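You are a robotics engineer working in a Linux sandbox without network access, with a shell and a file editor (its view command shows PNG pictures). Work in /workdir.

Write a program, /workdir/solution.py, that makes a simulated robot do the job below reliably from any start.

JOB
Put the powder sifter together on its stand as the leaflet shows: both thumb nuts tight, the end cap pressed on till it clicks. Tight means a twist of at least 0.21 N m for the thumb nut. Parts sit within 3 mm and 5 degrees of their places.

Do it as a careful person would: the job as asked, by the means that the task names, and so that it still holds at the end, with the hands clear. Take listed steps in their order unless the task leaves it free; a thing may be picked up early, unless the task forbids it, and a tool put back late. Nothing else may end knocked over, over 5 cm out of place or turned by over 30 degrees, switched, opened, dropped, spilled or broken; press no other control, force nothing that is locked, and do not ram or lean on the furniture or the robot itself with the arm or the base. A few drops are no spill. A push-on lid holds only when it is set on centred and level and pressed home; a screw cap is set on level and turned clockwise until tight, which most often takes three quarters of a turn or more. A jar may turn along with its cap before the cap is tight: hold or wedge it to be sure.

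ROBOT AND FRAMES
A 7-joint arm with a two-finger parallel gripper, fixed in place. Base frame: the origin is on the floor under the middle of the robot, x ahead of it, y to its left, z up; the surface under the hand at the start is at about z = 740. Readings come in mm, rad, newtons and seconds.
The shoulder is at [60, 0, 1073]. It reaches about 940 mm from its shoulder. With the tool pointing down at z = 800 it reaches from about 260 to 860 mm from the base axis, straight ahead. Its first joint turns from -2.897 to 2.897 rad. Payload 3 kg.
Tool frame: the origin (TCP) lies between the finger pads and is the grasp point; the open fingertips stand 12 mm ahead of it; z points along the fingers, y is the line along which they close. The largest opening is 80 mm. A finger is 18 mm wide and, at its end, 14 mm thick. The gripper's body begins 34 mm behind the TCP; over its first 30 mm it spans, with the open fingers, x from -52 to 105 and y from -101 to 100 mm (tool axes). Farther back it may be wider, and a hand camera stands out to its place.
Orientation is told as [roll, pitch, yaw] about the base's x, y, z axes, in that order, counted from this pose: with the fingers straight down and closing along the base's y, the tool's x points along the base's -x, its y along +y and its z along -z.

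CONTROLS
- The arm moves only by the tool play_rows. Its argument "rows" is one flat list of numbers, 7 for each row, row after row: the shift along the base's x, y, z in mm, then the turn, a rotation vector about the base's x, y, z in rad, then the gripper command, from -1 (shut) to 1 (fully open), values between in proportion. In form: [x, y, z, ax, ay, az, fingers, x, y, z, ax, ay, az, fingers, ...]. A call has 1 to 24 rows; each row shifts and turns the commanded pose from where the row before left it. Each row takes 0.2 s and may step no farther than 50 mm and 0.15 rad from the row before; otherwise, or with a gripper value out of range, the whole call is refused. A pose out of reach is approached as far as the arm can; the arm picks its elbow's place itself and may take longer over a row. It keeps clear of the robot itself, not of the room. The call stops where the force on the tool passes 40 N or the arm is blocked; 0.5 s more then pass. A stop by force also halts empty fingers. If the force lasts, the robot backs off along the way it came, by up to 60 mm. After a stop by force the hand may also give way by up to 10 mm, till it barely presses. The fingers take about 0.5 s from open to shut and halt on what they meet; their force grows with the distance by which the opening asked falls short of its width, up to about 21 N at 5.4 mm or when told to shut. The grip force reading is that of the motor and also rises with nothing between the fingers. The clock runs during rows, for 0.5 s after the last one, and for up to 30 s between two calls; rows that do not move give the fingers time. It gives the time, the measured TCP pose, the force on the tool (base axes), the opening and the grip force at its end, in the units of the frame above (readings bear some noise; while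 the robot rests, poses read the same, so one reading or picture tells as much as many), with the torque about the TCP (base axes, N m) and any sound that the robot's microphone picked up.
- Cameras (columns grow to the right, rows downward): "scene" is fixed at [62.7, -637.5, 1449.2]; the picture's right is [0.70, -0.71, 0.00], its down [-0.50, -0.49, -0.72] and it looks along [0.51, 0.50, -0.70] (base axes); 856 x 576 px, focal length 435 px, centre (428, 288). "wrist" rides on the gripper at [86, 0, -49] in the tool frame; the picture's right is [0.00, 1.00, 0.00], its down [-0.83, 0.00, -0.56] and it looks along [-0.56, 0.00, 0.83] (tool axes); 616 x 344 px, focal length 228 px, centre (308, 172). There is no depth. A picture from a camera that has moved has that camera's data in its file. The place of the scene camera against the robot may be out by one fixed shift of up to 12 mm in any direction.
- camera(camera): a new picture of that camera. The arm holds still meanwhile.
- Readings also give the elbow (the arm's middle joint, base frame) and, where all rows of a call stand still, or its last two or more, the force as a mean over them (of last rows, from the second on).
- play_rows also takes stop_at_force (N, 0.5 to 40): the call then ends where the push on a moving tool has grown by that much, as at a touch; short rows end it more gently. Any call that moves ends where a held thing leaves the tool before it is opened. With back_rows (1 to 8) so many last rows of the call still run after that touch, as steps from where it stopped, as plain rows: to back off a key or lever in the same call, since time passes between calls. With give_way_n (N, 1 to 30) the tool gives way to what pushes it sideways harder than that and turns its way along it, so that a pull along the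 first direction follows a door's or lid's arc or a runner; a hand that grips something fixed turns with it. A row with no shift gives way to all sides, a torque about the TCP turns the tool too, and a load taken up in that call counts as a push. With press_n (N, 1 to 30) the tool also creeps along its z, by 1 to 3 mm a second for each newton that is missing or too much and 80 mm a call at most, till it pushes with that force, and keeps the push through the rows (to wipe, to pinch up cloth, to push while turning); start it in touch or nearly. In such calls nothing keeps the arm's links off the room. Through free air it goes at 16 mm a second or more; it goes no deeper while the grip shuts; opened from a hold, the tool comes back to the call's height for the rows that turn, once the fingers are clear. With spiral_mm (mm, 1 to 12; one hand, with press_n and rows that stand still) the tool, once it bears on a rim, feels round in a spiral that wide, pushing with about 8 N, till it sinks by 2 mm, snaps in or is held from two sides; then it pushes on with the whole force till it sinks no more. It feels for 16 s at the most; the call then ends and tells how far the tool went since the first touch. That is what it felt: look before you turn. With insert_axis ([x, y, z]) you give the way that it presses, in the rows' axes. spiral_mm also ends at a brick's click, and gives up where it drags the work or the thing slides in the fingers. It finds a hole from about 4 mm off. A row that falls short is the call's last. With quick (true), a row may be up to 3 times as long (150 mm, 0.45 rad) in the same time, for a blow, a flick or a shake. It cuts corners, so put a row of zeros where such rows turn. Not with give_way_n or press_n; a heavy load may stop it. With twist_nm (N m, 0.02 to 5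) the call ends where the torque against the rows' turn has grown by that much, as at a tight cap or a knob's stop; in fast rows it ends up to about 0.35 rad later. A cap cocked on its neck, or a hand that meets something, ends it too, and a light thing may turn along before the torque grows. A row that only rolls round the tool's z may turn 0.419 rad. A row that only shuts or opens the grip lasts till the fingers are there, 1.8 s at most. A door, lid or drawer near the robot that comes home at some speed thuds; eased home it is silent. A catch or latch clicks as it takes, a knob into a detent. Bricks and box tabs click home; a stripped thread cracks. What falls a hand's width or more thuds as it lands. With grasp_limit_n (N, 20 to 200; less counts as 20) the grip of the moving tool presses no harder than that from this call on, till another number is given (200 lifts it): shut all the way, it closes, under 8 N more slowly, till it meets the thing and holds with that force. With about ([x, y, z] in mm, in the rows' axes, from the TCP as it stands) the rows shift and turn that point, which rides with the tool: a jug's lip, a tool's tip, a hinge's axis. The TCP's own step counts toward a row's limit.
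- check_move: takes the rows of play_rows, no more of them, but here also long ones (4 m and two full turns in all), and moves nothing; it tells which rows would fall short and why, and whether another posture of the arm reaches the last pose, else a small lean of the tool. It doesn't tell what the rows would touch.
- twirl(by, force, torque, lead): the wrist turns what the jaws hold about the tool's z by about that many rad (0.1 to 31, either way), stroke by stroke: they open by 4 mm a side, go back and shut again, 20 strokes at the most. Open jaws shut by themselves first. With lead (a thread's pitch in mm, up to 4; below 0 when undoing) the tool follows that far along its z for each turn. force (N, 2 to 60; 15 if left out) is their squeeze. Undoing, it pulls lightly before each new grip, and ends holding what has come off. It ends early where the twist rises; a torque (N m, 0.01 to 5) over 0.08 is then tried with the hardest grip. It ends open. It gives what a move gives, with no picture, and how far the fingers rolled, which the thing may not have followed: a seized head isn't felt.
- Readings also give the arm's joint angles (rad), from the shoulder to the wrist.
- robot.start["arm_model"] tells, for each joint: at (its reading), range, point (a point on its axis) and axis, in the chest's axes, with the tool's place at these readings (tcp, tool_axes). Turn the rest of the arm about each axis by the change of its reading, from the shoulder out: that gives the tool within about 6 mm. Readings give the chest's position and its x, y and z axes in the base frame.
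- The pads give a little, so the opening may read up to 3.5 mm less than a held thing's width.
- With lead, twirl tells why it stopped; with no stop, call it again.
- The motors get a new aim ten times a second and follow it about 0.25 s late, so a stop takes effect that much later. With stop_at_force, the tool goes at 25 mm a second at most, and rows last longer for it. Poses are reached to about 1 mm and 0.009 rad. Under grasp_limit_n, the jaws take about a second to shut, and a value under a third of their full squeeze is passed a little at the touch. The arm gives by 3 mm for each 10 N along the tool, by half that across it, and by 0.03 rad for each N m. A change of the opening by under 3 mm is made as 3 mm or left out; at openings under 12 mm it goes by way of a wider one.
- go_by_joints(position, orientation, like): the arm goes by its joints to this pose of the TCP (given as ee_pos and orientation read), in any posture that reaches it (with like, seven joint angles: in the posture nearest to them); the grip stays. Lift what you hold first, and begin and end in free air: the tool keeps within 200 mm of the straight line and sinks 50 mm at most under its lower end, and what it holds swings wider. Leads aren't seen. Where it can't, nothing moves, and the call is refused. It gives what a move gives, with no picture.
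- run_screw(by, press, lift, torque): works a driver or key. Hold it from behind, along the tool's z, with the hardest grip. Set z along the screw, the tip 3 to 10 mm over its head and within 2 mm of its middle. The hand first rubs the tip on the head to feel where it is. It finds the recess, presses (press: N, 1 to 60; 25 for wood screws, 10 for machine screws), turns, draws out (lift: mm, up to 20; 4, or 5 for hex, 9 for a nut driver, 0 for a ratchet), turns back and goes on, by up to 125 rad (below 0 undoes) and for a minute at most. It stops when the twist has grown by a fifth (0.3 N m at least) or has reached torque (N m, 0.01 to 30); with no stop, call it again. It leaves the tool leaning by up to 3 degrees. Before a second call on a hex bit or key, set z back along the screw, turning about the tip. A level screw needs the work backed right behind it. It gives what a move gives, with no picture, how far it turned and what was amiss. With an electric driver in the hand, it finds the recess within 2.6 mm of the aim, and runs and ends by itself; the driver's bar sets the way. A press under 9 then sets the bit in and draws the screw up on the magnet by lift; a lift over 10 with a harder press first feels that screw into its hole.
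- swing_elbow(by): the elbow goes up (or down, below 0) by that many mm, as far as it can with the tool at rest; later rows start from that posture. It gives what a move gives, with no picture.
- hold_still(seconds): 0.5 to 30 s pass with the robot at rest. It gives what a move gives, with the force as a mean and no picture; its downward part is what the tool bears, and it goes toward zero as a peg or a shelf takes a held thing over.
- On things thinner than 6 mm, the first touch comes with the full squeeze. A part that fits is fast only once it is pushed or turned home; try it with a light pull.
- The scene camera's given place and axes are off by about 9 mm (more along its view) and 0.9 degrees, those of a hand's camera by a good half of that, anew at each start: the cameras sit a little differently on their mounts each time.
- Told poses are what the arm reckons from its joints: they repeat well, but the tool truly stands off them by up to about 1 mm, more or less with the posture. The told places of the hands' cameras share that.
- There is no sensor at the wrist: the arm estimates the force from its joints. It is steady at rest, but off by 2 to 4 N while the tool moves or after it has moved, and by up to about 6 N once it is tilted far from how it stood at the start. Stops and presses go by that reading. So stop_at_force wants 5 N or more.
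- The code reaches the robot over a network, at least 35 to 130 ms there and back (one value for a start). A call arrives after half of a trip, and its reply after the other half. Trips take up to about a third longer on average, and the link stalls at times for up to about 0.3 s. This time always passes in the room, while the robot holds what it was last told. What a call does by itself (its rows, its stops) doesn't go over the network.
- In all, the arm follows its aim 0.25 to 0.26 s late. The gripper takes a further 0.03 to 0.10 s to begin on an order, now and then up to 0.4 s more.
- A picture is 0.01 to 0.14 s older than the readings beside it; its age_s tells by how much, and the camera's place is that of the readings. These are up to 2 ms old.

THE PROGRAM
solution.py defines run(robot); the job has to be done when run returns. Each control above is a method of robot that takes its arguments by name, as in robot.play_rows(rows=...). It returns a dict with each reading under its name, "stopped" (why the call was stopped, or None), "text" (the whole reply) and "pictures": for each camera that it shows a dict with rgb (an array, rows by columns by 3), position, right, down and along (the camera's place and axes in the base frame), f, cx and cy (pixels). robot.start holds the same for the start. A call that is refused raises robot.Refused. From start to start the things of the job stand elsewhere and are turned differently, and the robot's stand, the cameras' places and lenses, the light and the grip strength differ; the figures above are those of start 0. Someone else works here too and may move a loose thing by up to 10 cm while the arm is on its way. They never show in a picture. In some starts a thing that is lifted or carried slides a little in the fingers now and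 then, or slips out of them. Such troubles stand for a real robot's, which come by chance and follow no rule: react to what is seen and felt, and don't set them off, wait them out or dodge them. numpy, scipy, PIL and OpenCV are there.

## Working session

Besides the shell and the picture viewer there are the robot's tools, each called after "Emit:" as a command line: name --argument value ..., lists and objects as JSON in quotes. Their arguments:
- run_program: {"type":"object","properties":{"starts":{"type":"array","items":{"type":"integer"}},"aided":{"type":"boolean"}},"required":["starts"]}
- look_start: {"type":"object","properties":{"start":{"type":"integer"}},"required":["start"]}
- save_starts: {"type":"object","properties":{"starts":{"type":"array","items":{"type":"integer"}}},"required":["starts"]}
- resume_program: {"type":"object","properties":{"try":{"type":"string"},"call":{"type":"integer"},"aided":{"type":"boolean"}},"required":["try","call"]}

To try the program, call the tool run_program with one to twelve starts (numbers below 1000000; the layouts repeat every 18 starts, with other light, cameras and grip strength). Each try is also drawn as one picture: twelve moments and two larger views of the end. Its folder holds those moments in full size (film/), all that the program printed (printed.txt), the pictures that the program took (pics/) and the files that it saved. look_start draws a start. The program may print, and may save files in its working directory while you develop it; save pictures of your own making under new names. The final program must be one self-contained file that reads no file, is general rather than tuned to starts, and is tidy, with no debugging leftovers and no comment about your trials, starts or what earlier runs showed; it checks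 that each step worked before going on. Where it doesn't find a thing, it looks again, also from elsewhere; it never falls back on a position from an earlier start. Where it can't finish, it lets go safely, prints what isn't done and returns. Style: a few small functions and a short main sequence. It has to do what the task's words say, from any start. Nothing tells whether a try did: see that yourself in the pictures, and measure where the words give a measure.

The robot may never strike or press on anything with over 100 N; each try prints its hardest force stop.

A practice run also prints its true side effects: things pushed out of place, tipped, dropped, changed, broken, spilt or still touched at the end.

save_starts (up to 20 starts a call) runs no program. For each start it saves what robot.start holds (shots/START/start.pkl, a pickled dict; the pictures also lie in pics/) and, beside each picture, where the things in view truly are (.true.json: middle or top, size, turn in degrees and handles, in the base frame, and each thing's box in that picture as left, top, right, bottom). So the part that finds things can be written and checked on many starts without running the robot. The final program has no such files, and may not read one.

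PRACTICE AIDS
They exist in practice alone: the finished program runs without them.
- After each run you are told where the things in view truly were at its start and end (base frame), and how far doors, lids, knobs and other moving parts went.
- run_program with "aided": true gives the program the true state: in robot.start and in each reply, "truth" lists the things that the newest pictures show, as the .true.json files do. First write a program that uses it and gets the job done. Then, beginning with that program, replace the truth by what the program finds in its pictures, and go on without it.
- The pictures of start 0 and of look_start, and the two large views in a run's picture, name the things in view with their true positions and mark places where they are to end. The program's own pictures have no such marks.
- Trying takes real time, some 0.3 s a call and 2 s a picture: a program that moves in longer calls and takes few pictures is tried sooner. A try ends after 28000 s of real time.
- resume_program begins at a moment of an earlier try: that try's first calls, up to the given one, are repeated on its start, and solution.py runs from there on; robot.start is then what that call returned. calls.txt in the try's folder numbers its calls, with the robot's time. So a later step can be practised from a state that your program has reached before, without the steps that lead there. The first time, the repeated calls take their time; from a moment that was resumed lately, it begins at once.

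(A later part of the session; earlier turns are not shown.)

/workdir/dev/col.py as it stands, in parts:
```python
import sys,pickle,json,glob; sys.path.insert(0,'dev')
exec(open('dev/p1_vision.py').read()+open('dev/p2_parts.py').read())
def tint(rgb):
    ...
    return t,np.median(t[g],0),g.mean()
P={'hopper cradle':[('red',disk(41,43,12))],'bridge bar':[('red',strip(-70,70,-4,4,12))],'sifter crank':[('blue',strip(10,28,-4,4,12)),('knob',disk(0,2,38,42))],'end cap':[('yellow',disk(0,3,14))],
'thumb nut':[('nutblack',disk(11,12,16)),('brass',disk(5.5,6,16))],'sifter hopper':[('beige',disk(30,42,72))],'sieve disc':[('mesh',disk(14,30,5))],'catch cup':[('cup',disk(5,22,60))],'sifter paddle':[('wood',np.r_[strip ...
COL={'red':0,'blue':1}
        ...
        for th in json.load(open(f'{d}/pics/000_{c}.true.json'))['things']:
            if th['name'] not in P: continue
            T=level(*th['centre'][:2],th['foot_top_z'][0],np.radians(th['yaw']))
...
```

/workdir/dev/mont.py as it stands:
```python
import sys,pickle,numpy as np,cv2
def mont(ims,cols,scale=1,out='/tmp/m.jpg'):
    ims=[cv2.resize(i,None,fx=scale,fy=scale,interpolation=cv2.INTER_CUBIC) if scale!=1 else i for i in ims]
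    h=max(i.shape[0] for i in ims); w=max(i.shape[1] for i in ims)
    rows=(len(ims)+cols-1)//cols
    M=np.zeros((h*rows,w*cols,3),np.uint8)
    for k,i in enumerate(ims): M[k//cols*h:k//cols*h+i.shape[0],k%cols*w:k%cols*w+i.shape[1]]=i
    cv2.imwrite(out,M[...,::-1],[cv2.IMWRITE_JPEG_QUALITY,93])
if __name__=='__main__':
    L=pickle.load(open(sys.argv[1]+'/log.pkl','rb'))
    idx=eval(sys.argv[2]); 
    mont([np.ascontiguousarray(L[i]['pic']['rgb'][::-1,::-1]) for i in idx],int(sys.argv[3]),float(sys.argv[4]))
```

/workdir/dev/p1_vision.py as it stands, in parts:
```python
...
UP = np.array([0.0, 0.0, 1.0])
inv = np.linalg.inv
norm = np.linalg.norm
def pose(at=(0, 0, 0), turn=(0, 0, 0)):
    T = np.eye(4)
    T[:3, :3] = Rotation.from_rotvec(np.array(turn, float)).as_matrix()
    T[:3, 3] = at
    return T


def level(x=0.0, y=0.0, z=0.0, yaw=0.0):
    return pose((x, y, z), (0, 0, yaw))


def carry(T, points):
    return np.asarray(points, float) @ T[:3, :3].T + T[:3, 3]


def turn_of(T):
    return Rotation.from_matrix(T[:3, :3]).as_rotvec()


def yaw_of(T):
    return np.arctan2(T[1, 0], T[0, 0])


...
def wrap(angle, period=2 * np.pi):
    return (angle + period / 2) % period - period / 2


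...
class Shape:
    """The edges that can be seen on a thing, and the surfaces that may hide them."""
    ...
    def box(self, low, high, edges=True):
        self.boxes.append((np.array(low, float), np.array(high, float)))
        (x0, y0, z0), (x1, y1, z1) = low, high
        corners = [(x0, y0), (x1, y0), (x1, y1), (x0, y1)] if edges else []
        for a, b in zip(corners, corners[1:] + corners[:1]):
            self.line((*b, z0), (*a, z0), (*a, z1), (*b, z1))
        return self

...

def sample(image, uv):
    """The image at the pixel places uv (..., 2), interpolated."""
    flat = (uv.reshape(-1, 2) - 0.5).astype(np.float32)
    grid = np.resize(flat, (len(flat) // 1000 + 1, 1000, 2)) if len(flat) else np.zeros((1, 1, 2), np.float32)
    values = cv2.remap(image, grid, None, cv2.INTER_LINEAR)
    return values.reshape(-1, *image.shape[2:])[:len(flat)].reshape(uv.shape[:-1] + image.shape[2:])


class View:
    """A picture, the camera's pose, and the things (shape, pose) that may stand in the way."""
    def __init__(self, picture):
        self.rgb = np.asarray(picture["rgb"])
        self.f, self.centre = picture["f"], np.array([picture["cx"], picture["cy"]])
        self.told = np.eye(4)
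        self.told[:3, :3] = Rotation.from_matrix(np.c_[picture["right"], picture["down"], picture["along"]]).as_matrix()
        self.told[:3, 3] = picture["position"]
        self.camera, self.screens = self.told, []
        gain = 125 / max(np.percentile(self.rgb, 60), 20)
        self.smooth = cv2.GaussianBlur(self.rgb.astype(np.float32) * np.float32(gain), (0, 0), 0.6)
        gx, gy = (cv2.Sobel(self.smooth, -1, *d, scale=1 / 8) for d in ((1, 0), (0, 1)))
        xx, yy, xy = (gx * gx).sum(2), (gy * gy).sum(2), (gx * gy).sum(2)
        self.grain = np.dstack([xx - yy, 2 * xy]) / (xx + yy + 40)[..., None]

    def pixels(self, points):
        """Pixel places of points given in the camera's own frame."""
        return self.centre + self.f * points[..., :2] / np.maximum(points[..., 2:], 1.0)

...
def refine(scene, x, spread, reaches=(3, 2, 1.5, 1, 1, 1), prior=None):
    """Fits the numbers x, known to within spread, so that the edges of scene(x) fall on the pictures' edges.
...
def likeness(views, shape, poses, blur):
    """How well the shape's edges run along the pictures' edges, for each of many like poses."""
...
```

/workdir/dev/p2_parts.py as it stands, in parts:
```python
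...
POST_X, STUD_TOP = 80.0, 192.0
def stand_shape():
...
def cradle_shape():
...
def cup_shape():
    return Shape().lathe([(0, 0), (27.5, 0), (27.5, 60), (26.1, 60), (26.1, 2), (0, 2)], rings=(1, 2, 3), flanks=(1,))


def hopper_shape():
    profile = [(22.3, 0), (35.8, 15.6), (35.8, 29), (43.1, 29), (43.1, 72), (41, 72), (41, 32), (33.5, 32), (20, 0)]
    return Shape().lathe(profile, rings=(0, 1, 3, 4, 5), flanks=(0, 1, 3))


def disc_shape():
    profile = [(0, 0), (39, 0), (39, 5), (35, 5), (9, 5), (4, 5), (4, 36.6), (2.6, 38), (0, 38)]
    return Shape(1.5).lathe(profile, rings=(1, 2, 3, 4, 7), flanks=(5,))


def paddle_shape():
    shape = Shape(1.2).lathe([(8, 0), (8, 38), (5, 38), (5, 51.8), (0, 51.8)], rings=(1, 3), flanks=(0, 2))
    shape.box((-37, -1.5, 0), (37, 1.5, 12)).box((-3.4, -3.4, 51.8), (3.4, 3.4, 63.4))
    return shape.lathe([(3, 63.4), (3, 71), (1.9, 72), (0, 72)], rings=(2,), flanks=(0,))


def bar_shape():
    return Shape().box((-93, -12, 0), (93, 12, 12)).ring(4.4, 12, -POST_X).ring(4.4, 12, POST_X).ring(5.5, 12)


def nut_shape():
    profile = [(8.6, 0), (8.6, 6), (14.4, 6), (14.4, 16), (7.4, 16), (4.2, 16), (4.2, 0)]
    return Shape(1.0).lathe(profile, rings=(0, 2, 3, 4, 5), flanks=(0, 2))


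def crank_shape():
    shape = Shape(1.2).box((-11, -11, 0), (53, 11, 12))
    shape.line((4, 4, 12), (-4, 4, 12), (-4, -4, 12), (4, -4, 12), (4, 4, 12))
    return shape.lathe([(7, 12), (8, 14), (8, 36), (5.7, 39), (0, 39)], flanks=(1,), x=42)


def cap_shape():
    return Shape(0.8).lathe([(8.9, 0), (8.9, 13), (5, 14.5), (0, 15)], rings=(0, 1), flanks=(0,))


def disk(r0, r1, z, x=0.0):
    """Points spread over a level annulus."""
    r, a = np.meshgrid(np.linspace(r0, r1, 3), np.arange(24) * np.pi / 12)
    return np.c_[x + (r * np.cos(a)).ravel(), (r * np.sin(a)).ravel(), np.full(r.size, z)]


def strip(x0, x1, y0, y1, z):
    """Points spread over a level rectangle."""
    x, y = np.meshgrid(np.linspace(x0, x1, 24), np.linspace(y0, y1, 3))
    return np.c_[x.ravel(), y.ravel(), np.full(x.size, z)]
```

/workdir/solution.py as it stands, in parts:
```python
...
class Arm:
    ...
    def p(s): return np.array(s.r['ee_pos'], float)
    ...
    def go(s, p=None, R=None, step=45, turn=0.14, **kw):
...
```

```bash
cd /workdir; sed -i "s/if th\['name'\] not in P: continue/if th['name'] not in P or 'box' not in th: continue/" dev/col.py; python3 dev/col.py; python3 - <<'E'
import json
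for i in (0,1,4,13):
    a,b=[{(t['name'],tuple(t['centre']),t['yaw']) for t in json.load(open(f'/workdir/shots/{k}/pics/000_scene.true.json'))['things']} for k in (i,i+18)]
    print(i,len(a),len(a&b))
E
```

```text
table_scene 36 [-0.2  -0.18 -0.14 -0.12 -0.1 ] [-0.31 -0.26 -0.24 -0.2  -0.17] [4.53 4.62 4.71 4.79 4.84]
cup 53 [0.11 0.12 0.13 0.14 0.14] [0.18 0.19 0.21 0.21 0.23] [-1.15 -0.81 -0.54 -0.04  0.23]
red 121 [0.55 1.01 1.14 1.21 1.26] [0.03 0.06 0.08 0.09 0.11] [-0.49 -0.34 -0.25 -0.16 -0.05]
beige 46 [0.19 0.2  0.21 0.21 0.22] [-0.01 -0.    0.01  0.02  0.03] [-0.19 -0.09  0.05  0.13  0.21]
mesh 66 [0.08 0.11 0.12 0.14 0.15] [0.12 0.16 0.18 0.2  0.24] [-0.6  -0.4  -0.29 -0.11  0.28]
wood 69 [0.09 0.2  0.37 0.39 0.41] [-0.2  -0.18 -0.15 -0.03  0.02] [-0.56 -0.35 -0.06  0.05  0.21]
blue 72 [-0.4  -0.35 -0.31 -0.14  0.38] [-0.17  0.6   0.67  0.7   0.72] [-0.82 -0.46 -0.28 -0.15  0.12]
knob 72 [0.33 0.37 0.38 0.4  0.44] [-0.33 -0.27 -0.2  -0.15 -0.1 ] [-0.48 -0.25  0.02  0.18  0.35]
nutblack 122 [0.07 0.11 0.15 0.19 0.23] [-0.17 -0.09 -0.03  0.05  0.15] [-1.06 -0.91 -0.69 -0.48 -0.23]
brass 122 [0.15 0.28 0.33 0.34 0.38] [-0.48 -0.39 -0.3  -0.21  0.02] [-0.61 -0.43 -0.28  0.12  0.54]
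yellow 65 [0.31 0.37 0.39 0.4  0.41] [-1.02 -0.97 -0.84 -0.69 -0.56] [-0.07  0.09  0.19  0.28  0.47]
table_wrist 36 [-0.21 -0.17 -0.15 -0.11 -0.09] [-0.33 -0.27 -0.23 -0.21 -0.17] [4.51 4.57 4.69 4.82 4.9 ]
0 10 7
1 10 4
4 11 6
13 11 10
```

```bash
cd /workdir; python3 - <<'E'
import json,numpy as np
for i in (0,1,4):
    a,b=[json.load(open(f'/workdir/shots/{k}/pics/000_scene.true.json'))['things'] for k in (i,i+18)]
    print(i,[ (np.array(x['centre'])-y['centre']).tolist()[:2]+[x['yaw']-y['yaw']] for x,y in zip(a,b) if x!=y and (x['centre']!=y['centre'] or x['yaw']!=y['yaw'])])
s=open('dev/p1_vision.py').read()
s=s.replace('''    def pixels(self''','''        logs = np.log(cv2.GaussianBlur(self.rgb.astype(np.float32), (0, 0), 0.6) + 6)
        tint = np.dstack([logs[..., 0] - logs[..., 1], logs[..., 2] - logs[..., 1], logs.mean(2)])
        green = (tint[..., 0] < -0.07) & (tint[..., 1] < -0.1) & (tint[..., 0] > -0.4)
        self.tint = tint - np.median(tint[green] if green.any() else tint.reshape(-1, 3), axis=0)

    def colour(self, name):
        """How well each pixel has that colour, from 0 to 1."""
        low, high = np.array(COLOURS[name], np.float32)
        off = np.maximum(np.maximum(low - self.tint, self.tint - high), 0) / np.array([0.04, 0.05, 0.15], np.float32)
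        return np.exp(-0.5 * (off ** 2).sum(2))

    def pixels(self''',1).replace('''[..., None]

        logs''','''[..., None]
        logs''')
s=s.replace('''def sample(image''','''# Colours as ranges of log(red / green), log(blue / green) and log(brightness), each less the table's own.
COLOURS = {
    "table": ((-0.05, -0.07, -0.8), (0.03, 0.06, 0.6)),
    "red": ((0.6, -0.2, -1.2), (1.8, 0.3, 0.5)),
    "blue": ((-0.6, 0.45, -1.2), (-0.1, 1.1, 0.5)),
    "yellow": ((0.28, -1.6, -0.3), (0.55, -0.6, 0.8)),
    "wood": ((0.32, -0.35, -0.6), (0.52, -0.08, 0.6)),
    "brass": ((0.24, -0.7, -0.8), (0.5, -0.15, 0.7)),
    "beige": ((0.18, -0.08, -1.2), (0.3, 0.07, 0.7)),
    "grey": ((0.1, 0.14, -1.8), (0.2, 0.28, 0.9)),
    "black": ((0.0, 0.05, -3.0), (0.25, 0.45, -0.65)),
}


def sample(image''')
open('dev/p1_vision.py','w').write(s)
E
cat >> dev/p2_parts.py <<'E'


def sides(length, gap, z=0.0, x=0.0):
    """Points along both sides of a part that lies along x."""
    return np.vstack([strip(x - length / 2, x + length / 2, side * gap, side * (gap + 4), z)[::2] for side in (-1, 1)])


def kind(name, shape, radius, height, period, key, *patches, foot=0.0):
    """period: the turn after which it looks the same (0: round); key: a point in its first colour patch."""
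    return SimpleNamespace(name=name, shape=shape, radius=radius, height=height, period=period,
                           key=np.array(key, float), patches=patches, foot=foot)


STAND = kind("stand", stand_shape(), 112, STUD_TOP, np.pi, (0, 42, 12),
             ("black", sides(180, 38, 12)), ("black", disk(2, 18, 12)), ("table", sides(190, 66)))
CUP = kind("catch cup", cup_shape(), 28, 60, 0, (0, 0, 60), ("grey", disk(6, 23, 60)), ("table", disk(33, 38, 60)))
CRADLE = kind("hopper cradle", cradle_shape(), 94, 12, np.pi, (56, 0, 12), ("red", disk(40, 44, 12)),
              ("red", strip(50, 90, -9, 9, 12)), ("red", strip(-90, -50, -9, 9, 12)), ("table", disk(5, 22, 0)))
HOPPER = kind("sifter hopper", hopper_shape(), 43, 72, 0, (38, 0, 72),
              ("beige", disk(30, 41, 72)), ("table", disk(48, 54, 72)))
DISC = kind("sieve disc", disc_shape(), 39, 38, 0, (0, 0, 5), ("grey", disk(12, 37, 5)), ("table", disk(45, 50, 2)))
PADDLE = kind("sifter paddle", paddle_shape(), 42, 72, np.pi, (0, 0, 20),
              ("blue", strip(-34, 34, 0, 0, 8)), ("blue", disk(0, 3, 22)), ("wood", sides(50, 20)), foot=12.0)
BAR = kind("bridge bar", bar_shape(), 94, 12, np.pi, (12, 0, 12), ("red", strip(-90, -10, -8, 8, 12)),
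           ("red", strip(10, 90, -8, 8, 12)), ("table", sides(170, 24, 4)))
NUT = kind("thumb nut", nut_shape(), 15, 16, 0, (6, 0, 16),
           ("brass", disk(5, 6.5, 16)), ("black", disk(10.5, 12.5, 16)), ("table", disk(20, 24, 12)))
CRANK = kind("sifter crank", crank_shape(), 54, 39, 2 * np.pi, (12, 0, 12),
             ("blue", strip(-9, 26, -8, 8, 12)), ("wood", disk(0, 4, 32, 42)), ("table", sides(56, 20, 4, 20)))
CAP = kind("end cap", cap_shape(), 9, 15, 0, (0, 0, 13), ("yellow", disk(1, 7, 13)), ("table", disk(14, 18, 10)))


# ---------------------------------------------------------------- finding parts

def grid(*axes):
    return np.stack(np.meshgrid(*axes, indexing="ij"), -1).reshape(-1, len(axes))


def span(half, step):
    return np.arange(-round(half / step), round(half / step) + 1) * step


def levels(places):
    """Level poses for rows of x, y, z, yaw."""
    poses = np.tile(np.eye(4), (len(places), 1, 1))
    poses[:, :3, :3] = Rotation.from_rotvec(np.outer(places[:, 3], UP)).as_matrix()
    poses[:, :3, 3] = places[:, :3]
    return poses


def colour_match(view, part, poses):
    """How well the picture has the part's colours, for each pose."""
    local = (inv(view.camera) @ poses).astype(np.float32)
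    score = np.ones(len(poses))
    for colour, points in part.patches:
        alive = np.flatnonzero(score > 0.05)
        spots = points.astype(np.float32) @ local[alive, :3, :3].transpose(0, 2, 1) + local[alive, None, :3, 3]
        score[alive] *= sample(view.colour(colour), view.pixels(spots)).mean(1)
    return score


def candidates(view, part, around, reach, most):
    """Level poses near around (x, y, table height) at which the part's colours show, with their scores."""
    step = np.clip(part.radius / 12, 2, 5)
    spots = grid(span(reach, step), span(reach, step), [part.foot + part.key[2]]) + around
    spots = spots[sample(view.colour(part.patches[0][0]), view.pixels(carry(inv(view.camera), spots))) > 0.4]
    yaws = np.arange(0, 2 * np.pi, 1.6 * step / part.radius) if part.period else [0.0]
    spots = spots[::len(spots) * len(yaws) // 150000 + 1]
    if not len(spots):
        return []
    poses = levels(np.c_[np.repeat(spots, len(yaws), 0), np.tile(yaws, len(spots))]) @ pose(-part.key)
    scores = np.concatenate([colour_match(view, part, chunk) for chunk in np.array_split(poses, len(poses) // 30000 + 1)])
    found = []
    while len(found) < most and scores.max() > 0.12:
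        found.append((scores.max(), poses[scores.argmax()]))
        scores[norm(poses[:, :2, 3] - found[-1][1][:2, 3], axis=1) < min(1.5 * part.radius, 50)] = 0
    return found


def fit_level(views, part, T, reach=6.0, rise=0.3):
    """The level pose near T whose edges fit the pictures best, and the share of the edges that was found."""
    turn = 1.0 / part.radius if part.period else 0.0
    step = max(reach / 6, 0.5)
    yaws = span(reach, 1.5 * step) * turn if part.period else [0.0]
    poses = T @ levels(grid(span(reach, step), span(reach, step), [0.0], yaws))
    T = poses[likeness(views, part.shape, poses, 1.0).argmax()]
    x, share, _ = refine(lambda x: [(view, part.shape, T @ level(*x)) for view in views],
                         np.zeros(4), (3, 3, rise, 3 * turn + 1e-6), (2, 1.5, 1, 1))
    return T @ level(*x), share


def search(view, part, around, reach, most=4):
    """Where the picture shows the part standing on the table: (score, pose), best first."""
    found = []
    for colour, T in candidates(view, part, around, reach, most):
        T, share = fit_level([view], part, T)
        found.append((share * np.sqrt(min(colour, colour_match(view, part, T[None])[0])), T))
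    return sorted(found, key=lambda f: -f[0])
E
cat > dev/t_det.py <<'E'
import sys,pickle,json,glob,time; sys.path.insert(0,'dev')
exec(open('dev/p1_vision.py').read()+open('dev/p2_parts.py').read())
for i in range(36):
    s=pickle.load(open(f'shots/{i}/start.pkl','rb')); o=[]; t=time.time()
    for c in ('scene','wrist'):
        v=View(s['pictures'][c])
        o.append(' '.join(f"{a:.2f}({T[0,3]:.0f},{T[1,3]:.0f},{np.degrees(wrap(yaw_of(T)-np.arctan2(T[1,3],T[0,3])-np.pi/2,np.pi)):.0f})" for a,T in candidates(v,STAND,(0,0,740),900,2)))
    print(i,' | '.join(o),round(time.time()-t,1))
E
python3 dev/t_det.py
```

```text
0 [[-1.0, 0.0, 0.0], [-1.0, 0.0, 0.0], [-1.0, 0.0, 0.0]]
1 [[0.0, -1.0, 0.0], [1.0, 0.0, 0.0], [1.0, 0.0, 0.0], [1.0, 0.0, 0.0], [0.0, -1.0, 0.0], [1.0, 0.0, 0.0]]
4 [[0.0, 1.0, 0.0], [-1.0, 0.0, 0.0], [-1.0, 0.0, 0.0], [0.0, 1.0, 0.0]]
0 0.83(598,-283,-16) 0.71(557,-323,-19) | 0.99(605,-290,-19) 0.75(639,-250,-15) 3.9
1 0.95(355,530,-11) 0.75(315,575,-16) | 0.91(360,535,-11) 0.70(320,575,-16) 3.5
2 0.44(140,230,-14) 0.37(178,193,2) | 0.54(245,495,-19) 0.52(470,302,29) 3.6
3 0.43(163,307,-21) 0.34(196,265,-16) | 0.48(338,487,-14) 0.43(305,525,-15) 3.4
4 0.99(370,520,-9) 0.80(330,560,-14) | 1.00(360,545,-11) 0.76(317,582,-12) 2.9
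5 0.55(335,470,-9) 0.47(300,510,-14) | 0.33(342,488,-14) 0.19(305,530,-15) 2.8
6 0.57(332,498,-15) 0.49(375,455,-5) | 0.93(320,505,-13) 0.70(353,462,-12) 2.7
7 0.96(375,450,-5) 0.76(410,410,0) | 0.96(365,465,-7) 0.75(403,428,2) 2.9
8 0.41(148,243,-10) 0.33(185,206,5) | 0.58(727,85,67) 0.50(679,101,69) 3.7
9 0.41(310,425,-9) 0.39(243,487,-22) | 0.93(295,455,-12) 0.74(325,415,-7) 3.0
10 0.83(237,568,-26) 0.62(275,525,-17) | 0.56(875,467,-89) 0.49(830,442,-89) 2.9
11 0.43(300,465,-12) 0.42(90,290,-28) | 0.51(480,188,40) 0.47(433,215,31) 3.3
12 0.59(317,487,-8) 0.50(95,325,-29) | 0.41(362,457,-2) 0.27(325,495,-12) 3.0
13 0.94(527,225,-23) 0.74(518,163,-21) | 0.93(523,243,-29) 0.74(523,183,-23) 3.5
14 0.44(145,310,-20) 0.36(185,280,-11) |  2.6
15 0.88(358,387,-6) 0.68(398,353,8) | 0.87(365,385,-1) 0.69(405,345,5) 3.2
16 0.25(300,496,-6) 0.24(352,512,-80) | 0.88(365,465,-7) 0.71(400,425,-2) 3.4
17 0.95(472,160,-19) 0.76(473,108,-17) | 1.00(478,170,-19) 0.79(478,112,-9) 2.8
18 0.78(620,-300,-19) 0.64(577,-338,-19) | 0.83(605,-285,-20) 0.63(557,-328,-19) 2.3
19 0.43(125,380,-27) 0.39(400,495,-6) | 0.87(370,530,-10) 0.67(327,567,-11) 3.3
20 0.39(132,222,-10) 0.26(106,265,-31) | 0.90(280,455,-13) 0.68(245,495,-19) 3.3
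21 0.80(295,535,-16) 0.68(328,492,-15) | 0.57(330,480,-10) 0.55(298,518,-11) 2.6
22 0.46(132,373,-30) 0.38(95,410,-32) | 0.86(365,530,-10) 0.76(325,570,-15) 3.3
23 0.74(310,500,-13) 0.63(350,465,-8) | 0.51(915,468,-88) 0.40(864,462,70) 3.1
24 0.95(360,475,-8) 0.79(305,519,-6) | 0.96(332,493,-15) 0.79(373,458,-2) 3.3
25 0.49(190,270,-10) 0.44(320,515,-13) | 0.56(350,475,-9) 0.55(720,116,61) 3.2
26 0.69(323,408,-2) 0.63(375,366,9) | 0.52(370,385,-1) 0.49(335,425,-7) 2.8
27 0.52(252,512,-15) 0.52(323,447,-13) | 0.89(285,450,-13) 0.71(240,495,-19) 3.4
28 0.57(260,580,-21) 0.55(291,535,-24) | 0.45(910,546,80) 0.19(942,589,-40) 2.3
29 0.93(230,505,-20) 0.75(185,555,-27) | 0.77(263,492,-21) 0.65(298,452,-16) 3.4
30 0.50(120,350,-26) 0.45(158,302,-21) | 0.80(325,500,-12) 0.63(370,455,-6) 3.2
31 0.90(518,240,-25) 0.73(513,173,-23) | 0.96(532,223,-19) 0.79(532,277,-32) 3.2
32 0.42(55,375,-36) 0.39(288,533,-12) | 0.33(855,397,-86) 0.32(300,510,-14) 3.0
33 0.40(137,242,-11) 0.30(204,330,85) | 0.40(538,240,50) 0.34(325,415,-7) 3.1
34 0.85(362,452,-2) 0.62(408,418,3) | 0.56(395,430,-2) 0.50(357,467,-3) 2.5
35 0.85(472,190,-22) 0.69(473,135,-16) | 1.00(483,182,-16) 0.77(487,235,-26) 3.0
```

```bash
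cd /workdir; cat > /tmp/a.py <<'E'
import sys,pickle,json,glob,time; sys.path.insert(0,'dev')
exec(open('dev/p1_vision.py').read()+open('dev/p2_parts.py').read())
from mont import mont
ims=[]
for i,X in ((2,(270,460)),(3,(310,510)),(8,(350,395)),(14,(300,510)),(16,(365,460)),(28,(260,560))):
    s=pickle.load(open(f'shots/{i}/start.pkl','rb'))
    v=View(s['pictures']['scene']); u=v.pixels(carry(inv(v.camera),[*X,752])).astype(int)
    sl=np.s_[max(u[1]-70,0):u[1]+70,u[0]-100:u[0]+100]
    ims+=[v.rgb[sl],(np.dstack([v.colour('black'),v.colour('table'),v.colour('grey')])[sl]*255).astype(np.uint8)]
    t=v.tint[sl].reshape(-1,3); t=t[t[:,1]>.2]; print(i,np.median(t,0).round(2), np.median(v.tint[sl].reshape(-1,3),0).round(2))
mont(ims,6,1.4)
E
python3 /tmp/a.py
```

```text
2 [ 0.13  0.23 -0.37] [ 0.02  0.02 -0.12]
3 [ 0.11  0.22 -0.37] [ 0.02  0.03 -0.1 ]
8 [ 0.13  0.22 -0.19] [0.01 0.02 0.06]
14 [ 0.1   0.25 -0.48] [0.01 0.02 0.04]
16 [ 0.11  0.22 -0.35] [ 0.01  0.02 -0.15]
28 [ 0.09  0.24 -0.54] [ 0.01  0.02 -0.02]
```

View /tmp/m.jpg

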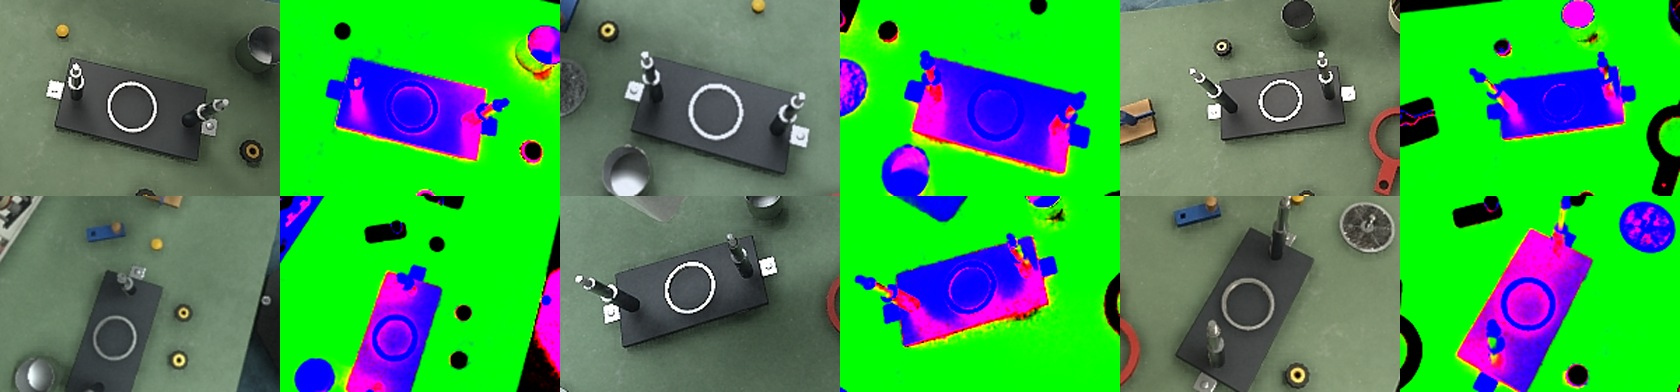

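```bash
cd /workdir; python3 - <<'E'
s=open('dev/p1_vision.py').read()
s=s.replace('''"black": ((0.0, 0.05, -3.0), (0.25, 0.45, -0.65)),''','''"black": ((0.04, 0.12, -3.0), (0.22, 0.4, -0.15)),''')
open('dev/p1_vision.py','w').write(s)
s=open('dev/p2_parts.py').read()
s=s.replace('''("black", sides(180, 38, 12)), ("black", disk(2, 18, 12)), ("table", sides(190, 66)))''','''("black", sides(190, 40, 12)), ("black", disk(2, 18, 12)), ("table", sides(200, 64)),
             ("table", np.vstack([sides(12, 30, x=x) for x in (-118, 118)])))''')
open('dev/p2_parts.py','w').write(s)
E
cat > dev/p3_hand.py <<'E'


# ---------------------------------------------------------------- the hand
# The hand's frame sits at the TCP with z up the fingers, y along their closing line and the camera behind, at -x.

SHOULDER = np.array([60.0, 0.0, 1073.0])
CAMERA_AT = np.array([-86.0, 0.0, 49.0])
CAMERA_DIP = np.radians(56)


class Trouble(Exception):
    """A step did not work out."""


def bearing(at):
    return np.arctan2(at[1] - SHOULDER[1], at[0] - SHOULDER[0])


def twist_of(T):
    """The hand's yaw, counted from straight out, within the turn that the last joint can make."""
    return wrap(yaw_of(T) - bearing(T[:3, 3]) - np.pi / 4) + np.pi / 4


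def stretch_of(T):
    """Distance from the shoulder to the wrist; the arm is straight at 719."""
    out = T[:3, 3] + 207 * T[:3, 2] - SHOULDER
    along = out @ T[:3, 2]
    return np.hypot(along, np.sqrt(out @ out - along ** 2) - 88)


def reachable(T):
    return -1.8 < twist_of(T) < 3.35 and 230 < stretch_of(T) < 706


def looking_at(target, yaw, distance, dip=CAMERA_DIP):
    """The hand pose from which the camera looks at target, dip below the horizon."""
    T = level(yaw=yaw) @ pose(turn=(0, dip - CAMERA_DIP, 0))
    sight = np.array([np.cos(dip) * np.cos(yaw), np.cos(dip) * np.sin(yaw), -np.sin(dip)])
    return pose(target - distance * sight - T[:3, :3] @ CAMERA_AT) @ T


def finger_shape(width):
    shape = Shape()
    for side in (-1, 1):
        for thick, half, z0, z1 in ((16, 10.5, -13.5, 12), (30, 12, 8, 40)):
            y0, y1 = sorted((side * (width / 2 - 0.5), side * (width / 2 + thick)))
            shape.box((-half, y0, z0), (half, y1, z1), edges=False)
    return shape


class Hand:
    """Moves the gripper and takes pictures with its camera."""

    def __init__(self, robot):
        self.robot, self.reply = robot, robot.start
        self.fingers, self.mount = 1.0, np.eye(4)

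    @property
    def pose(self):
        return pose(self.reply["ee_pos"], Rotation.from_euler("xyz", self.reply["orientation"]).as_rotvec())

    @property
    def width(self):
        return self.reply["gripper_width"]

    @property
    def force(self):
        return np.array(self.reply["ft_force"])

    def call(self, name, **options):
        self.reply = getattr(self.robot, name)(**options)
        return self.reply

    def play(self, steps, **options):
        """Plays rows of (shift, turn); returns why they were stopped, if they were."""
        for first in range(0, len(steps), 24):
            rows = [float(v) for step in steps[first:first + 24] for v in (*step, self.fingers)]
            if self.call("play_rows", rows=rows, **options)["stopped"]:
                return self.reply["stopped"]
        return None

    def steps(self, goals, stride):
        """Rows along straight lines through the goals that turn the wrist the way it can go."""
        def numbers(T):
            return np.r_[T[:3, 3], turn_of(level(yaw=-yaw_of(T)) @ T), twist_of(T)]

        way = [self.pose]
        for goal in goals:
            a, b = numbers(way[-1]), numbers(goal)
            swing = wrap(yaw_of(goal) - yaw_of(way[-1]) - (b[6] - a[6])) + b[6] - a[6]
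            count = int(max(norm(b[:3] - a[:3]) / stride, (abs(swing) + norm(b[3:6] - a[3:6])) / 0.135)) + 1
            yaw = yaw_of(way[-1])
            for share in np.arange(1, count + 1) / count:
                c = a + share * (b - a)
                way.append(level(*c[:3], yaw + share * swing) @ pose(turn=c[3:6]))
        return [np.r_[b[:3, 3] - a[:3, 3], turn_of(b @ inv(a))] for a, b in zip(way, way[1:])]

    def move(self, *goals, stride=45.0, **options):
        return self.play(self.steps(goals, stride), **options)

    def look(self):
        view = View(self.robot.camera(camera="wrist")["pictures"]["wrist"])
        view.hand, view.camera = self.pose, view.told @ self.mount
        view.screens = [(finger_shape(self.width), view.hand)]
        return view
E
cat > dev/rec.py <<'E'


# ---- dev recorder
import pickle as _pk, time as _tm, traceback as _tb
class _Rec:
    def __init__(s, robot):
        s._r = robot; s.start = robot.start; s.Refused = robot.Refused; s.log = [('start', {}, robot.start)]
    def __getattr__(s, name):
        def f(**kw):
            r = getattr(s._r, name)(**kw); s.log.append((name, kw, r)); return r
        return f
_run = run
def run(robot):
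    rec = _Rec(robot)
    try: _run(rec)
    except Exception: print(_tb.format_exc())
    finally: _pk.dump(rec.log, open('rec.pkl', 'wb'))
E
cat > dev/x_survey.py <<'E'

def run(robot):
    hand = Hand(robot)
    found = [c for p in robot.start["pictures"].values() for c in candidates(View(p), STAND, (0, 0, 740), 900, 1)]
    score, S = max(found, key=lambda c: c[0])
    S = S @ level(yaw=np.pi * (np.cos(yaw_of(S) - bearing(S[:3, 3]) + np.pi / 2) < 0))
    out = yaw_of(S) + np.pi / 2
    mid = S[:3, 3] + 60 * UP
    V = [looking_at(mid, out + a, d, np.radians(dip)) for a, d, dip in ((-1.2, 300, 56), (0, 290, 35), (1.3, 300, 56), (2.7, 300, 56), (0.5, 290, 85))]
    V += [looking_at(carry(S, (x, 20, 0)), out, 400, np.radians(72)) for x in (-260, 260)]
    for T in V:
        st = hand.move(T); e = inv(T) @ hand.pose
        hand.look(); print(T[:3, 3].round(), reachable(T), round(stretch_of(T)), st, e[:3, 3].round(1), (turn_of(e) * 1000).round(1), hand.reply['joint angles'][6], round(twist_of(T), 2))
    if robot.start['ee_pos'][1] < 0:
        T = hand.pose
        for k in range(3): hand.play([np.zeros(6)]); print('zero', hand.reply['ee_pos'], hand.reply['orientation'])
        for k in range(4): hand.play([np.r_[.3, 0, 0, 0, 0, .002]]); print('x.3', hand.reply['ee_pos'], hand.reply['orientation'])
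        for k in range(4): hand.play([np.r_[0, -.3, 0, 0, 0, -.002]]); print('y-.3', hand.reply['ee_pos'], hand.reply['orientation'])
        T = level(*mid[:2], 1000, out)
        for k in range(4):
            hand.move(T); e = inv(T) @ hand.pose; print(e[:3, 3].round(1), (turn_of(e) * 1000).round(1))
        print(hand.reply['text'], hand.reply.keys())
E
cat > dev/build.sh <<'E'
#!/bin/bash
cd /workdir; cat dev/p[0-9]_*.py "$@" > solution.py
E
chmod +x dev/build.sh; dev/build.sh dev/x_survey.py dev/rec.py; python3 dev/t_det.py | awk '{print $1,$2,$3,$4,$5}' | column -c 200
```

```text
bash: column: command not found
```

Emit:
run_program --starts '[0,1,2]' --aided true

```text
start 0: the program ran to its end; ended at 40 s after 29 calls; force stops 0; side effects: none; picture: runs/006_start0/film.png
truly, at the start (base frame, mm): catch cup middle [488.0, -234.0, 770.0], turned 143.0 degrees; hopper cradle middle [791.0, -119.0, 746.0], turned 26.0 degrees; sifter hopper middle [616.0, -91.0, 776.0], turned -55.0 degrees; sieve disc middle [316.0, -409.0, 759.0], turned -107.0 degrees; sifter paddle middle [352.0, -531.0, 788.0], turned -126.0 degrees; bridge bar middle [566.0, -616.0, 746.0], turned 81.0 degrees; sifter crank middle [467.0, -508.0, 759.0], turned 80.0 degrees; thumb nut middle [411.0, -363.0, 748.0], turned -26.0 degrees; thumb nut middle [643.0, -408.0, 748.0], turned -103.0 degrees; end cap middle [424.0, -452.0, 748.0], turned -51.0 degrees
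truly, at the end (base frame, mm): catch cup middle [488.0, -234.0, 770.0], turned 143.0 degrees; hopper cradle middle [791.0, -119.0, 746.0], turned 26.0 degrees; sifter hopper middle [616.0, -91.0, 776.0], turned -55.0 degrees; sieve disc middle [316.0, -409.0, 759.0], turned -107.0 degrees; sifter paddle middle [352.0, -531.0, 788.0], turned -126.0 degrees; bridge bar middle [566.0, -616.0, 746.0], turned 81.0 degrees; sifter crank middle [467.0, -508.0, 759.0], turned 80.0 degrees; thumb nut middle [411.0, -363.0, 748.0], turned -26.0 degrees; thumb nut middle [643.0, -408.0, 748.0], turned -103.0 degrees; end cap middle [424.0, -452.0, 748.0], turned -51.0 degrees; leaflet middle [885.0, -432.0, 873.0], turned -138.0 degrees; peg block middle [352.0, -531.0, 754.0], turned -126.0 degrees
[ 628. -220. 1000.] True 538 None [-0.1  0.2 -0.5] [-2.   0.  -6.2] 1.614 -1.61
[ 496. -197.  951.] True 330 None [-1.   0.8 -0.3] [ 0.4 -1.5  6.4] 0.773 -0.36
[ 524. -336. 1000.] True 503 None [-0.9 -0.2  1.1] [-0.   4.   5.8] -1.187 1.14
[ 623. -372. 1000.] True 602 None [-0.8  0.6 -0.8] [ 0.   0.  -7.2] -2.527 2.5
[ 620. -303. 1004.] True 676 None [-1.2 -0.6  1.6] [ 1.6 -3.1 -1. ] -0.302 0.21
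[ 754.  -87. 1050.] True 688 None [ 1.1  0.4 -0.4] [0.9 3.8 3.7] 0.504 -0.66
[ 387. -455. 1050.] True 568 None [-1.   0.5  0.4] [-2.1 -3.2 -3.1] -0.25 0.16
zero [386.5, -454.8, 1050.1] [-0.003, 0.276, -0.787]
zero [386.6, -454.8, 1050.0] [-0.003, 0.276, -0.787]
zero [386.6, -454.8, 1050.1] [-0.003, 0.276, -0.787]
x.3 [386.6, -454.8, 1050.1] [-0.003, 0.276, -0.787]
x.3 [386.5, -454.8, 1050.1] [-0.003, 0.276, -0.787]
x.3 [387.4, -455.1, 1050.2] [-0.002, 0.276, -0.778]
x.3 [387.3, -455.1, 1050.3] [-0.003, 0.276, -0.778]
y-.3 [387.3, -455.1, 1050.3] [-0.003, 0.276, -0.778]
y-.3 [388.3, -455.6, 1050.1] [-0.003, 0.276, -0.778]
y-.3 [388.2, -455.7, 1050.2] [-0.003, 0.276, -0.787]
y-.3 [388.2, -455.7, 1050.1] [-0.003, 0.276, -0.787]
[-0.  -0.6  0.5] [-2.   0.  -3.2]
[-0.2  0.1 -1. ] [ 2.  -0.  -1.2]
[-0.3 -0.1  0. ] [2.  0.  6.8]
[ 0.7 -0.1  0.2] [ 2.  -0.  -1.2]
clock: 40.3
ee_pos: [595.7, -295.9, 1000.2]
orientation: [0.002, 0.0, -0.785]
ft_force: [0.3, 0.2, -1.9]
wrist_torque: [-0.07, -0.02, -0.14]
gripper_width: 79.9
grip_force: 0.0
joint angles: [-0.035, 0.295, -0.506, 1.911, 0.173, 0.977, 0.166]
elbow: [218.8, -46.1, 1354.1]
joints allow a turn about the tool's z of: [2.269, -3.84]
chest position: [-0.1, 0.2, 1073.1]
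chest axes: [[1.0, 0.0, 0.0], [0.0, 1.0, 0.0], [0.0, 0.0, 1.0]] dict_keys(['stopped', 'text', 'clock', 'ee_pos', 'orientation', 'ft_force', 'wrist_torque', 'gripper_width', 'grip_force', 'joint angles', 'elbow', "joints allow a turn about the tool's z of", 'chest position', 'chest axes', 'truth', 'pictures'])

start 1: the program ran to its end; ended at 26 s after 14 calls; force stops 0; side effects: none; picture: runs/006_start1/film.png
truly, at the start (base frame, mm): catch cup middle [421.0, 673.0, 770.0], turned -94.0 degrees; hopper cradle middle [255.0, 817.0, 746.0], turned -38.0 degrees; sifter hopper middle [89.0, 770.0, 776.0], turned 24.0 degrees; sieve disc middle [504.0, 587.0, 759.0], turned -55.0 degrees; sifter paddle middle [672.0, 343.0, 788.0], turned -74.0 degrees; bridge bar middle [600.0, 495.0, 746.0], turned -124.0 degrees; sifter crank middle [460.0, 332.0, 759.0], turned -121.0 degrees; thumb nut middle [136.0, 523.0, 748.0], turned 13.0 degrees; thumb nut middle [268.0, 391.0, 748.0], turned -84.0 degrees; end cap middle [644.0, 407.0, 748.0], turned -45.0 degrees
truly, at the end (base frame, mm): catch cup middle [421.0, 673.0, 770.0], turned -94.0 degrees; hopper cradle middle [255.0, 817.0, 746.0], turned -38.0 degrees; sifter hopper middle [89.0, 770.0, 776.0], turned 24.0 degrees; sieve disc middle [504.0, 587.0, 759.0], turned -55.0 degrees; sifter paddle middle [672.0, 343.0, 788.0], turned -74.0 degrees; bridge bar middle [600.0, 495.0, 746.0], turned -124.0 degrees; sifter crank middle [460.0, 332.0, 759.0], turned -121.0 degrees; thumb nut middle [136.0, 523.0, 748.0], turned 13.0 degrees; thumb nut middle [268.0, 391.0, 748.0], turned -84.0 degrees; end cap middle [644.0, 407.0, 748.0], turned -45.0 degrees; peg block middle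 [672.0, 343.0, 754.0], turned -74.0 degrees
[ 290.  558. 1000.] True 533 None [ 0.5 -0.2  0.4] [-0.  -4.  -2.6] 1.602 -1.59
[267. 426. 951.] True 324 None [ 0.2  1.2 -0.6] [0.9 3.5 2.2] 0.696 -0.33
[ 406.  454. 1000.] True 501 None [ 0.3 -0.2 -0. ] [-0.   3.   3.4] -1.192 1.17
[ 442.  553. 1000.] True 599 None [-0.3 -0.7  0.7] [ 3.  -2.  -0.4] -2.548 2.52
[ 373.  550. 1004.] True 671 None [-0.8  0.1 -0.6] [-3.8 -0.1 -5.8] -0.316 0.23
[ 157.  684. 1050.] True 680 None [ 0.4 -0.7  0.3] [-1.8 -4.3 -0.6] 0.483 -0.64
[ 525.  317. 1050.] True 571 None [-0.9 -0.  -0.1] [ 3.8 -2.2  4.2] -0.288 0.19

start 2: the program ran to its end; ended at 25 s after 14 calls; force stops 0; side effects: none; picture: runs/006_start2/film.png
truly, at the start (base frame, mm): catch cup middle [92.0, 491.0, 770.0], turned 50.0 degrees; hopper cradle middle [181.0, 752.0, 746.0], turned 117.0 degrees; sifter hopper middle [68.0, 637.0, 776.0], turned 27.0 degrees; sieve disc middle [526.0, 399.0, 759.0], turned -21.0 degrees; sifter paddle middle [466.0, 183.0, 788.0], turned -79.0 degrees; bridge bar middle [618.0, 425.0, 746.0], turned 136.0 degrees; sifter crank middle [428.0, 627.0, 759.0], turned -49.0 degrees; thumb nut middle [342.0, 569.0, 748.0], turned 159.0 degrees; thumb nut middle [184.0, 594.0, 748.0], turned -95.0 degrees; end cap middle [315.0, 313.0, 748.0], turned -143.0 degrees
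truly, at the end (base frame, mm): catch cup middle [92.0, 491.0, 770.0], turned 50.0 degrees; hopper cradle middle [181.0, 752.0, 746.0], turned 117.0 degrees; sifter hopper middle [68.0, 637.0, 776.0], turned 27.0 degrees; sieve disc middle [526.0, 399.0, 759.0], turned -21.0 degrees; sifter paddle middle [466.0, 183.0, 788.0], turned -79.0 degrees; bridge bar middle [618.0, 425.0, 746.0], turned 136.0 degrees; sifter crank middle [428.0, 627.0, 759.0], turned -49.0 degrees; thumb nut middle [342.0, 569.0, 748.0], turned 159.0 degrees; thumb nut middle [184.0, 594.0, 748.0], turned -95.0 degrees; end cap middle [315.0, 313.0, 748.0], turned -143.0 degrees; peg block middle [466.0, 183.0, 754.0], turned -79.0 degrees
[ 200.  493. 1000.] True 445 None [ 0.5  0.1 -0.1] [-0.   3.   1.7] 1.703 -1.71
[176. 361. 951.] True 235 None [-0.6  0.1  0.8] [ 0.4 -2.5 -4.1] 1.012 -0.47
[ 315.  389. 1000.] True 400 None [ 0.7 -0.1 -0. ] [-2.  -2.   6.7] -0.902 1.1
[ 352.  487. 1000.] True 498 None [-0.7  0.9  0.6] [ 2.  -4.  -3.2] -2.623 2.45
[ 282.  485. 1004.] True 577 None [ 0.   1.1 -0.4] [-2.3  3.9 -1.2] -0.496 0.14
[  66.  619. 1050.] True 607 None [-0.3  0.5  0.5] [-2.6 -1.3 -1.3] 0.323 -0.77
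[ 434.  252. 1050.] True 467 None [ 0.5 -1.1  0.2] [2.4 0.8 5.4] -0.421 0.19
```

```bash
cd /workdir; python3 - <<'E'
import pickle,numpy as np
Q=[]
for k in range(3):
    L=pickle.load(open(f'runs/006_start{k}/rec.pkl','rb'))
    print(L[0][2]['arm_model']['at'])
    Q+=[r['joint angles'] for n,kw,r in L if 'joint angles' in r]
    if k==0:
        for n,kw,r in L[15:]: print(r['joint angles'],r['ee_pos'],r['ft_force'])
        print(L[2][2].keys(), L[1][2]['pictures'])
import glob
for f in sorted(glob.glob('shots/*/start.pkl')): Q.append(pickle.load(open(f,'rb'))['arm_model']['at'])
Q=np.array(Q[-36:])
for j in range(7):
    st=np.arange(.0008,.012,.000002); c=[abs(np.exp(2j*np.pi*Q[:,j]/s).mean()) for s in st]; print(j,st[np.argmax(c)],max(c))
E
```

```text
[-0.25133, -0.39287, -0.02094, 2.25078, -0.00855, 1.28439, -0.26808]
[-0.304, 0.276, -0.696, 1.798, 0.115, 1.403, -0.253] [386.5, -454.8, 1050.1] [-0.3, 1.0, -2.1]
[-0.304, 0.276, -0.696, 1.798, 0.115, 1.403, -0.251] [386.6, -454.8, 1050.0] [-0.3, 1.0, -2.1]
[-0.304, 0.276, -0.696, 1.798, 0.115, 1.403, -0.251] [386.6, -454.8, 1050.1] [-0.3, 1.0, -2.1]
[-0.304, 0.276, -0.696, 1.798, 0.115, 1.403, -0.251] [386.6, -454.8, 1050.1] [-0.3, 1.0, -2.1]
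[-0.304, 0.276, -0.696, 1.798, 0.115, 1.403, -0.251] [386.5, -454.8, 1050.1] [-0.3, 1.0, -2.2]
[-0.304, 0.278, -0.695, 1.794, 0.115, 1.405, -0.258] [387.4, -455.1, 1050.2] [0.3, 1.3, -0.9]
[-0.304, 0.276, -0.695, 1.796, 0.113, 1.403, -0.258] [387.3, -455.1, 1050.3] [0.7, 1.2, -1.1]
[-0.304, 0.276, -0.695, 1.796, 0.113, 1.403, -0.258] [387.3, -455.1, 1050.3] [0.7, 1.3, -1.1]
[-0.304, 0.281, -0.695, 1.791, 0.115, 1.405, -0.26] [388.3, -455.6, 1050.1] [0.3, 1.6, -0.8]
[-0.305, 0.281, -0.695, 1.791, 0.119, 1.407, -0.253] [388.2, -455.7, 1050.2] [0.7, 1.2, -0.6]
[-0.305, 0.281, -0.695, 1.791, 0.119, 1.407, -0.253] [388.2, -455.7, 1050.1] [0.7, 1.3, -0.7]
[-0.031, 0.291, -0.508, 1.915, 0.169, 0.977, 0.169] [594.8, -295.8, 1000.5] [0.6, 1.0, -1.1]
[-0.033, 0.293, -0.506, 1.916, 0.173, 0.974, 0.166] [595.2, -295.1, 999.0] [0.7, 0.0, -1.5]
[-0.033, 0.291, -0.506, 1.915, 0.171, 0.976, 0.159] [595.0, -295.2, 1000.0] [0.6, 0.5, -2.0]
[-0.035, 0.295, -0.506, 1.911, 0.173, 0.977, 0.166] [595.7, -295.9, 1000.2] [0.3, 0.2, -1.9]
dict_keys(['stopped', 'text', 'taken', 'truth', 'pictures']) {}
[1.13499, -0.08517, -0.00105, 2.01586, 0.0, 1.21056, 1.13324]
[1.51058, 0.00855, 0.01169, 2.06158, 0.0, 1.07181, 1.5221]
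0 0.006698000000000144 0.4652890101389585
1 0.004194000000000083 0.4264541208520733
2 0.0011300000000000082 0.4785645602178894
3 0.004436000000000088 0.5103114186872699
4 0.0074040000000001605 0.4038860545779683
5 0.0010060000000000052 0.4474924896233106
6 0.002400000000000039 0.4710642714585198
```

```bash
cd /workdir; cat > dev/x_step.py <<'E'

def run(robot):
    hand = Hand(robot)
    hand.move(level(400,300,1000,0.6))
    for name,d in (('x',[.2,0,0,0,0,0]),('y',[0,.2,0,0,0,0]),('z',[0,0,-.2,0,0,0]),('yaw',[0,0,0,0,0,.002]),('rx',[0,0,0,.002,0,0])):
        for k in range(20): hand.play([np.array(d)])
    for k in range(30): hand.play([np.array([0,0,-3.,0,0,0])])
    for k in range(10): hand.play([np.array([0,0,3.,0,0,0])],stop_at_force=10)
    for k in range(10): hand.play([np.array([.2,0,0,0,0,0])],give_way_n=5)
E
dev/build.sh dev/x_step.py dev/rec.py
```

```text
(no output)
```

Emit:
run_program --starts '[17]'

```text
start 17: the program ran to its end; ended at 121 s after 151 calls; force stops 0; side effects: none; picture: runs/007_start17/film.png
truly, at the start (base frame, mm): catch cup middle [383.0, 299.0, 770.0], turned 8.0 degrees; hopper cradle middle [587.0, 322.0, 746.0], turned 138.0 degrees; sifter hopper middle [442.0, 537.0, 776.0], turned 62.0 degrees; sieve disc middle [374.0, -10.0, 759.0], turned -161.0 degrees; sifter paddle middle [378.0, -180.0, 788.0], turned -108.0 degrees; bridge bar middle [589.0, -13.0, 746.0], turned 100.0 degrees; sifter crank middle [500.0, -250.0, 759.0], turned -122.0 degrees; thumb nut middle [471.0, -5.0, 748.0], turned -163.0 degrees; thumb nut middle [408.0, 373.0, 748.0], turned -166.0 degrees; end cap middle [717.0, -10.0, 748.0], turned 141.0 degrees
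truly, at the end (base frame, mm): catch cup middle [383.0, 299.0, 770.0], turned 8.0 degrees; hopper cradle middle [587.0, 322.0, 746.0], turned 138.0 degrees; sifter hopper middle [442.0, 537.0, 776.0], turned 62.0 degrees; sifter paddle middle [378.0, -180.0, 788.0], turned -108.0 degrees; bridge bar middle [589.0, -13.0, 746.0], turned 100.0 degrees; thumb nut middle [408.0, 373.0, 748.0], turned -166.0 degrees; leaflet middle [847.0, 253.0, 873.0], turned -95.0 degrees
```

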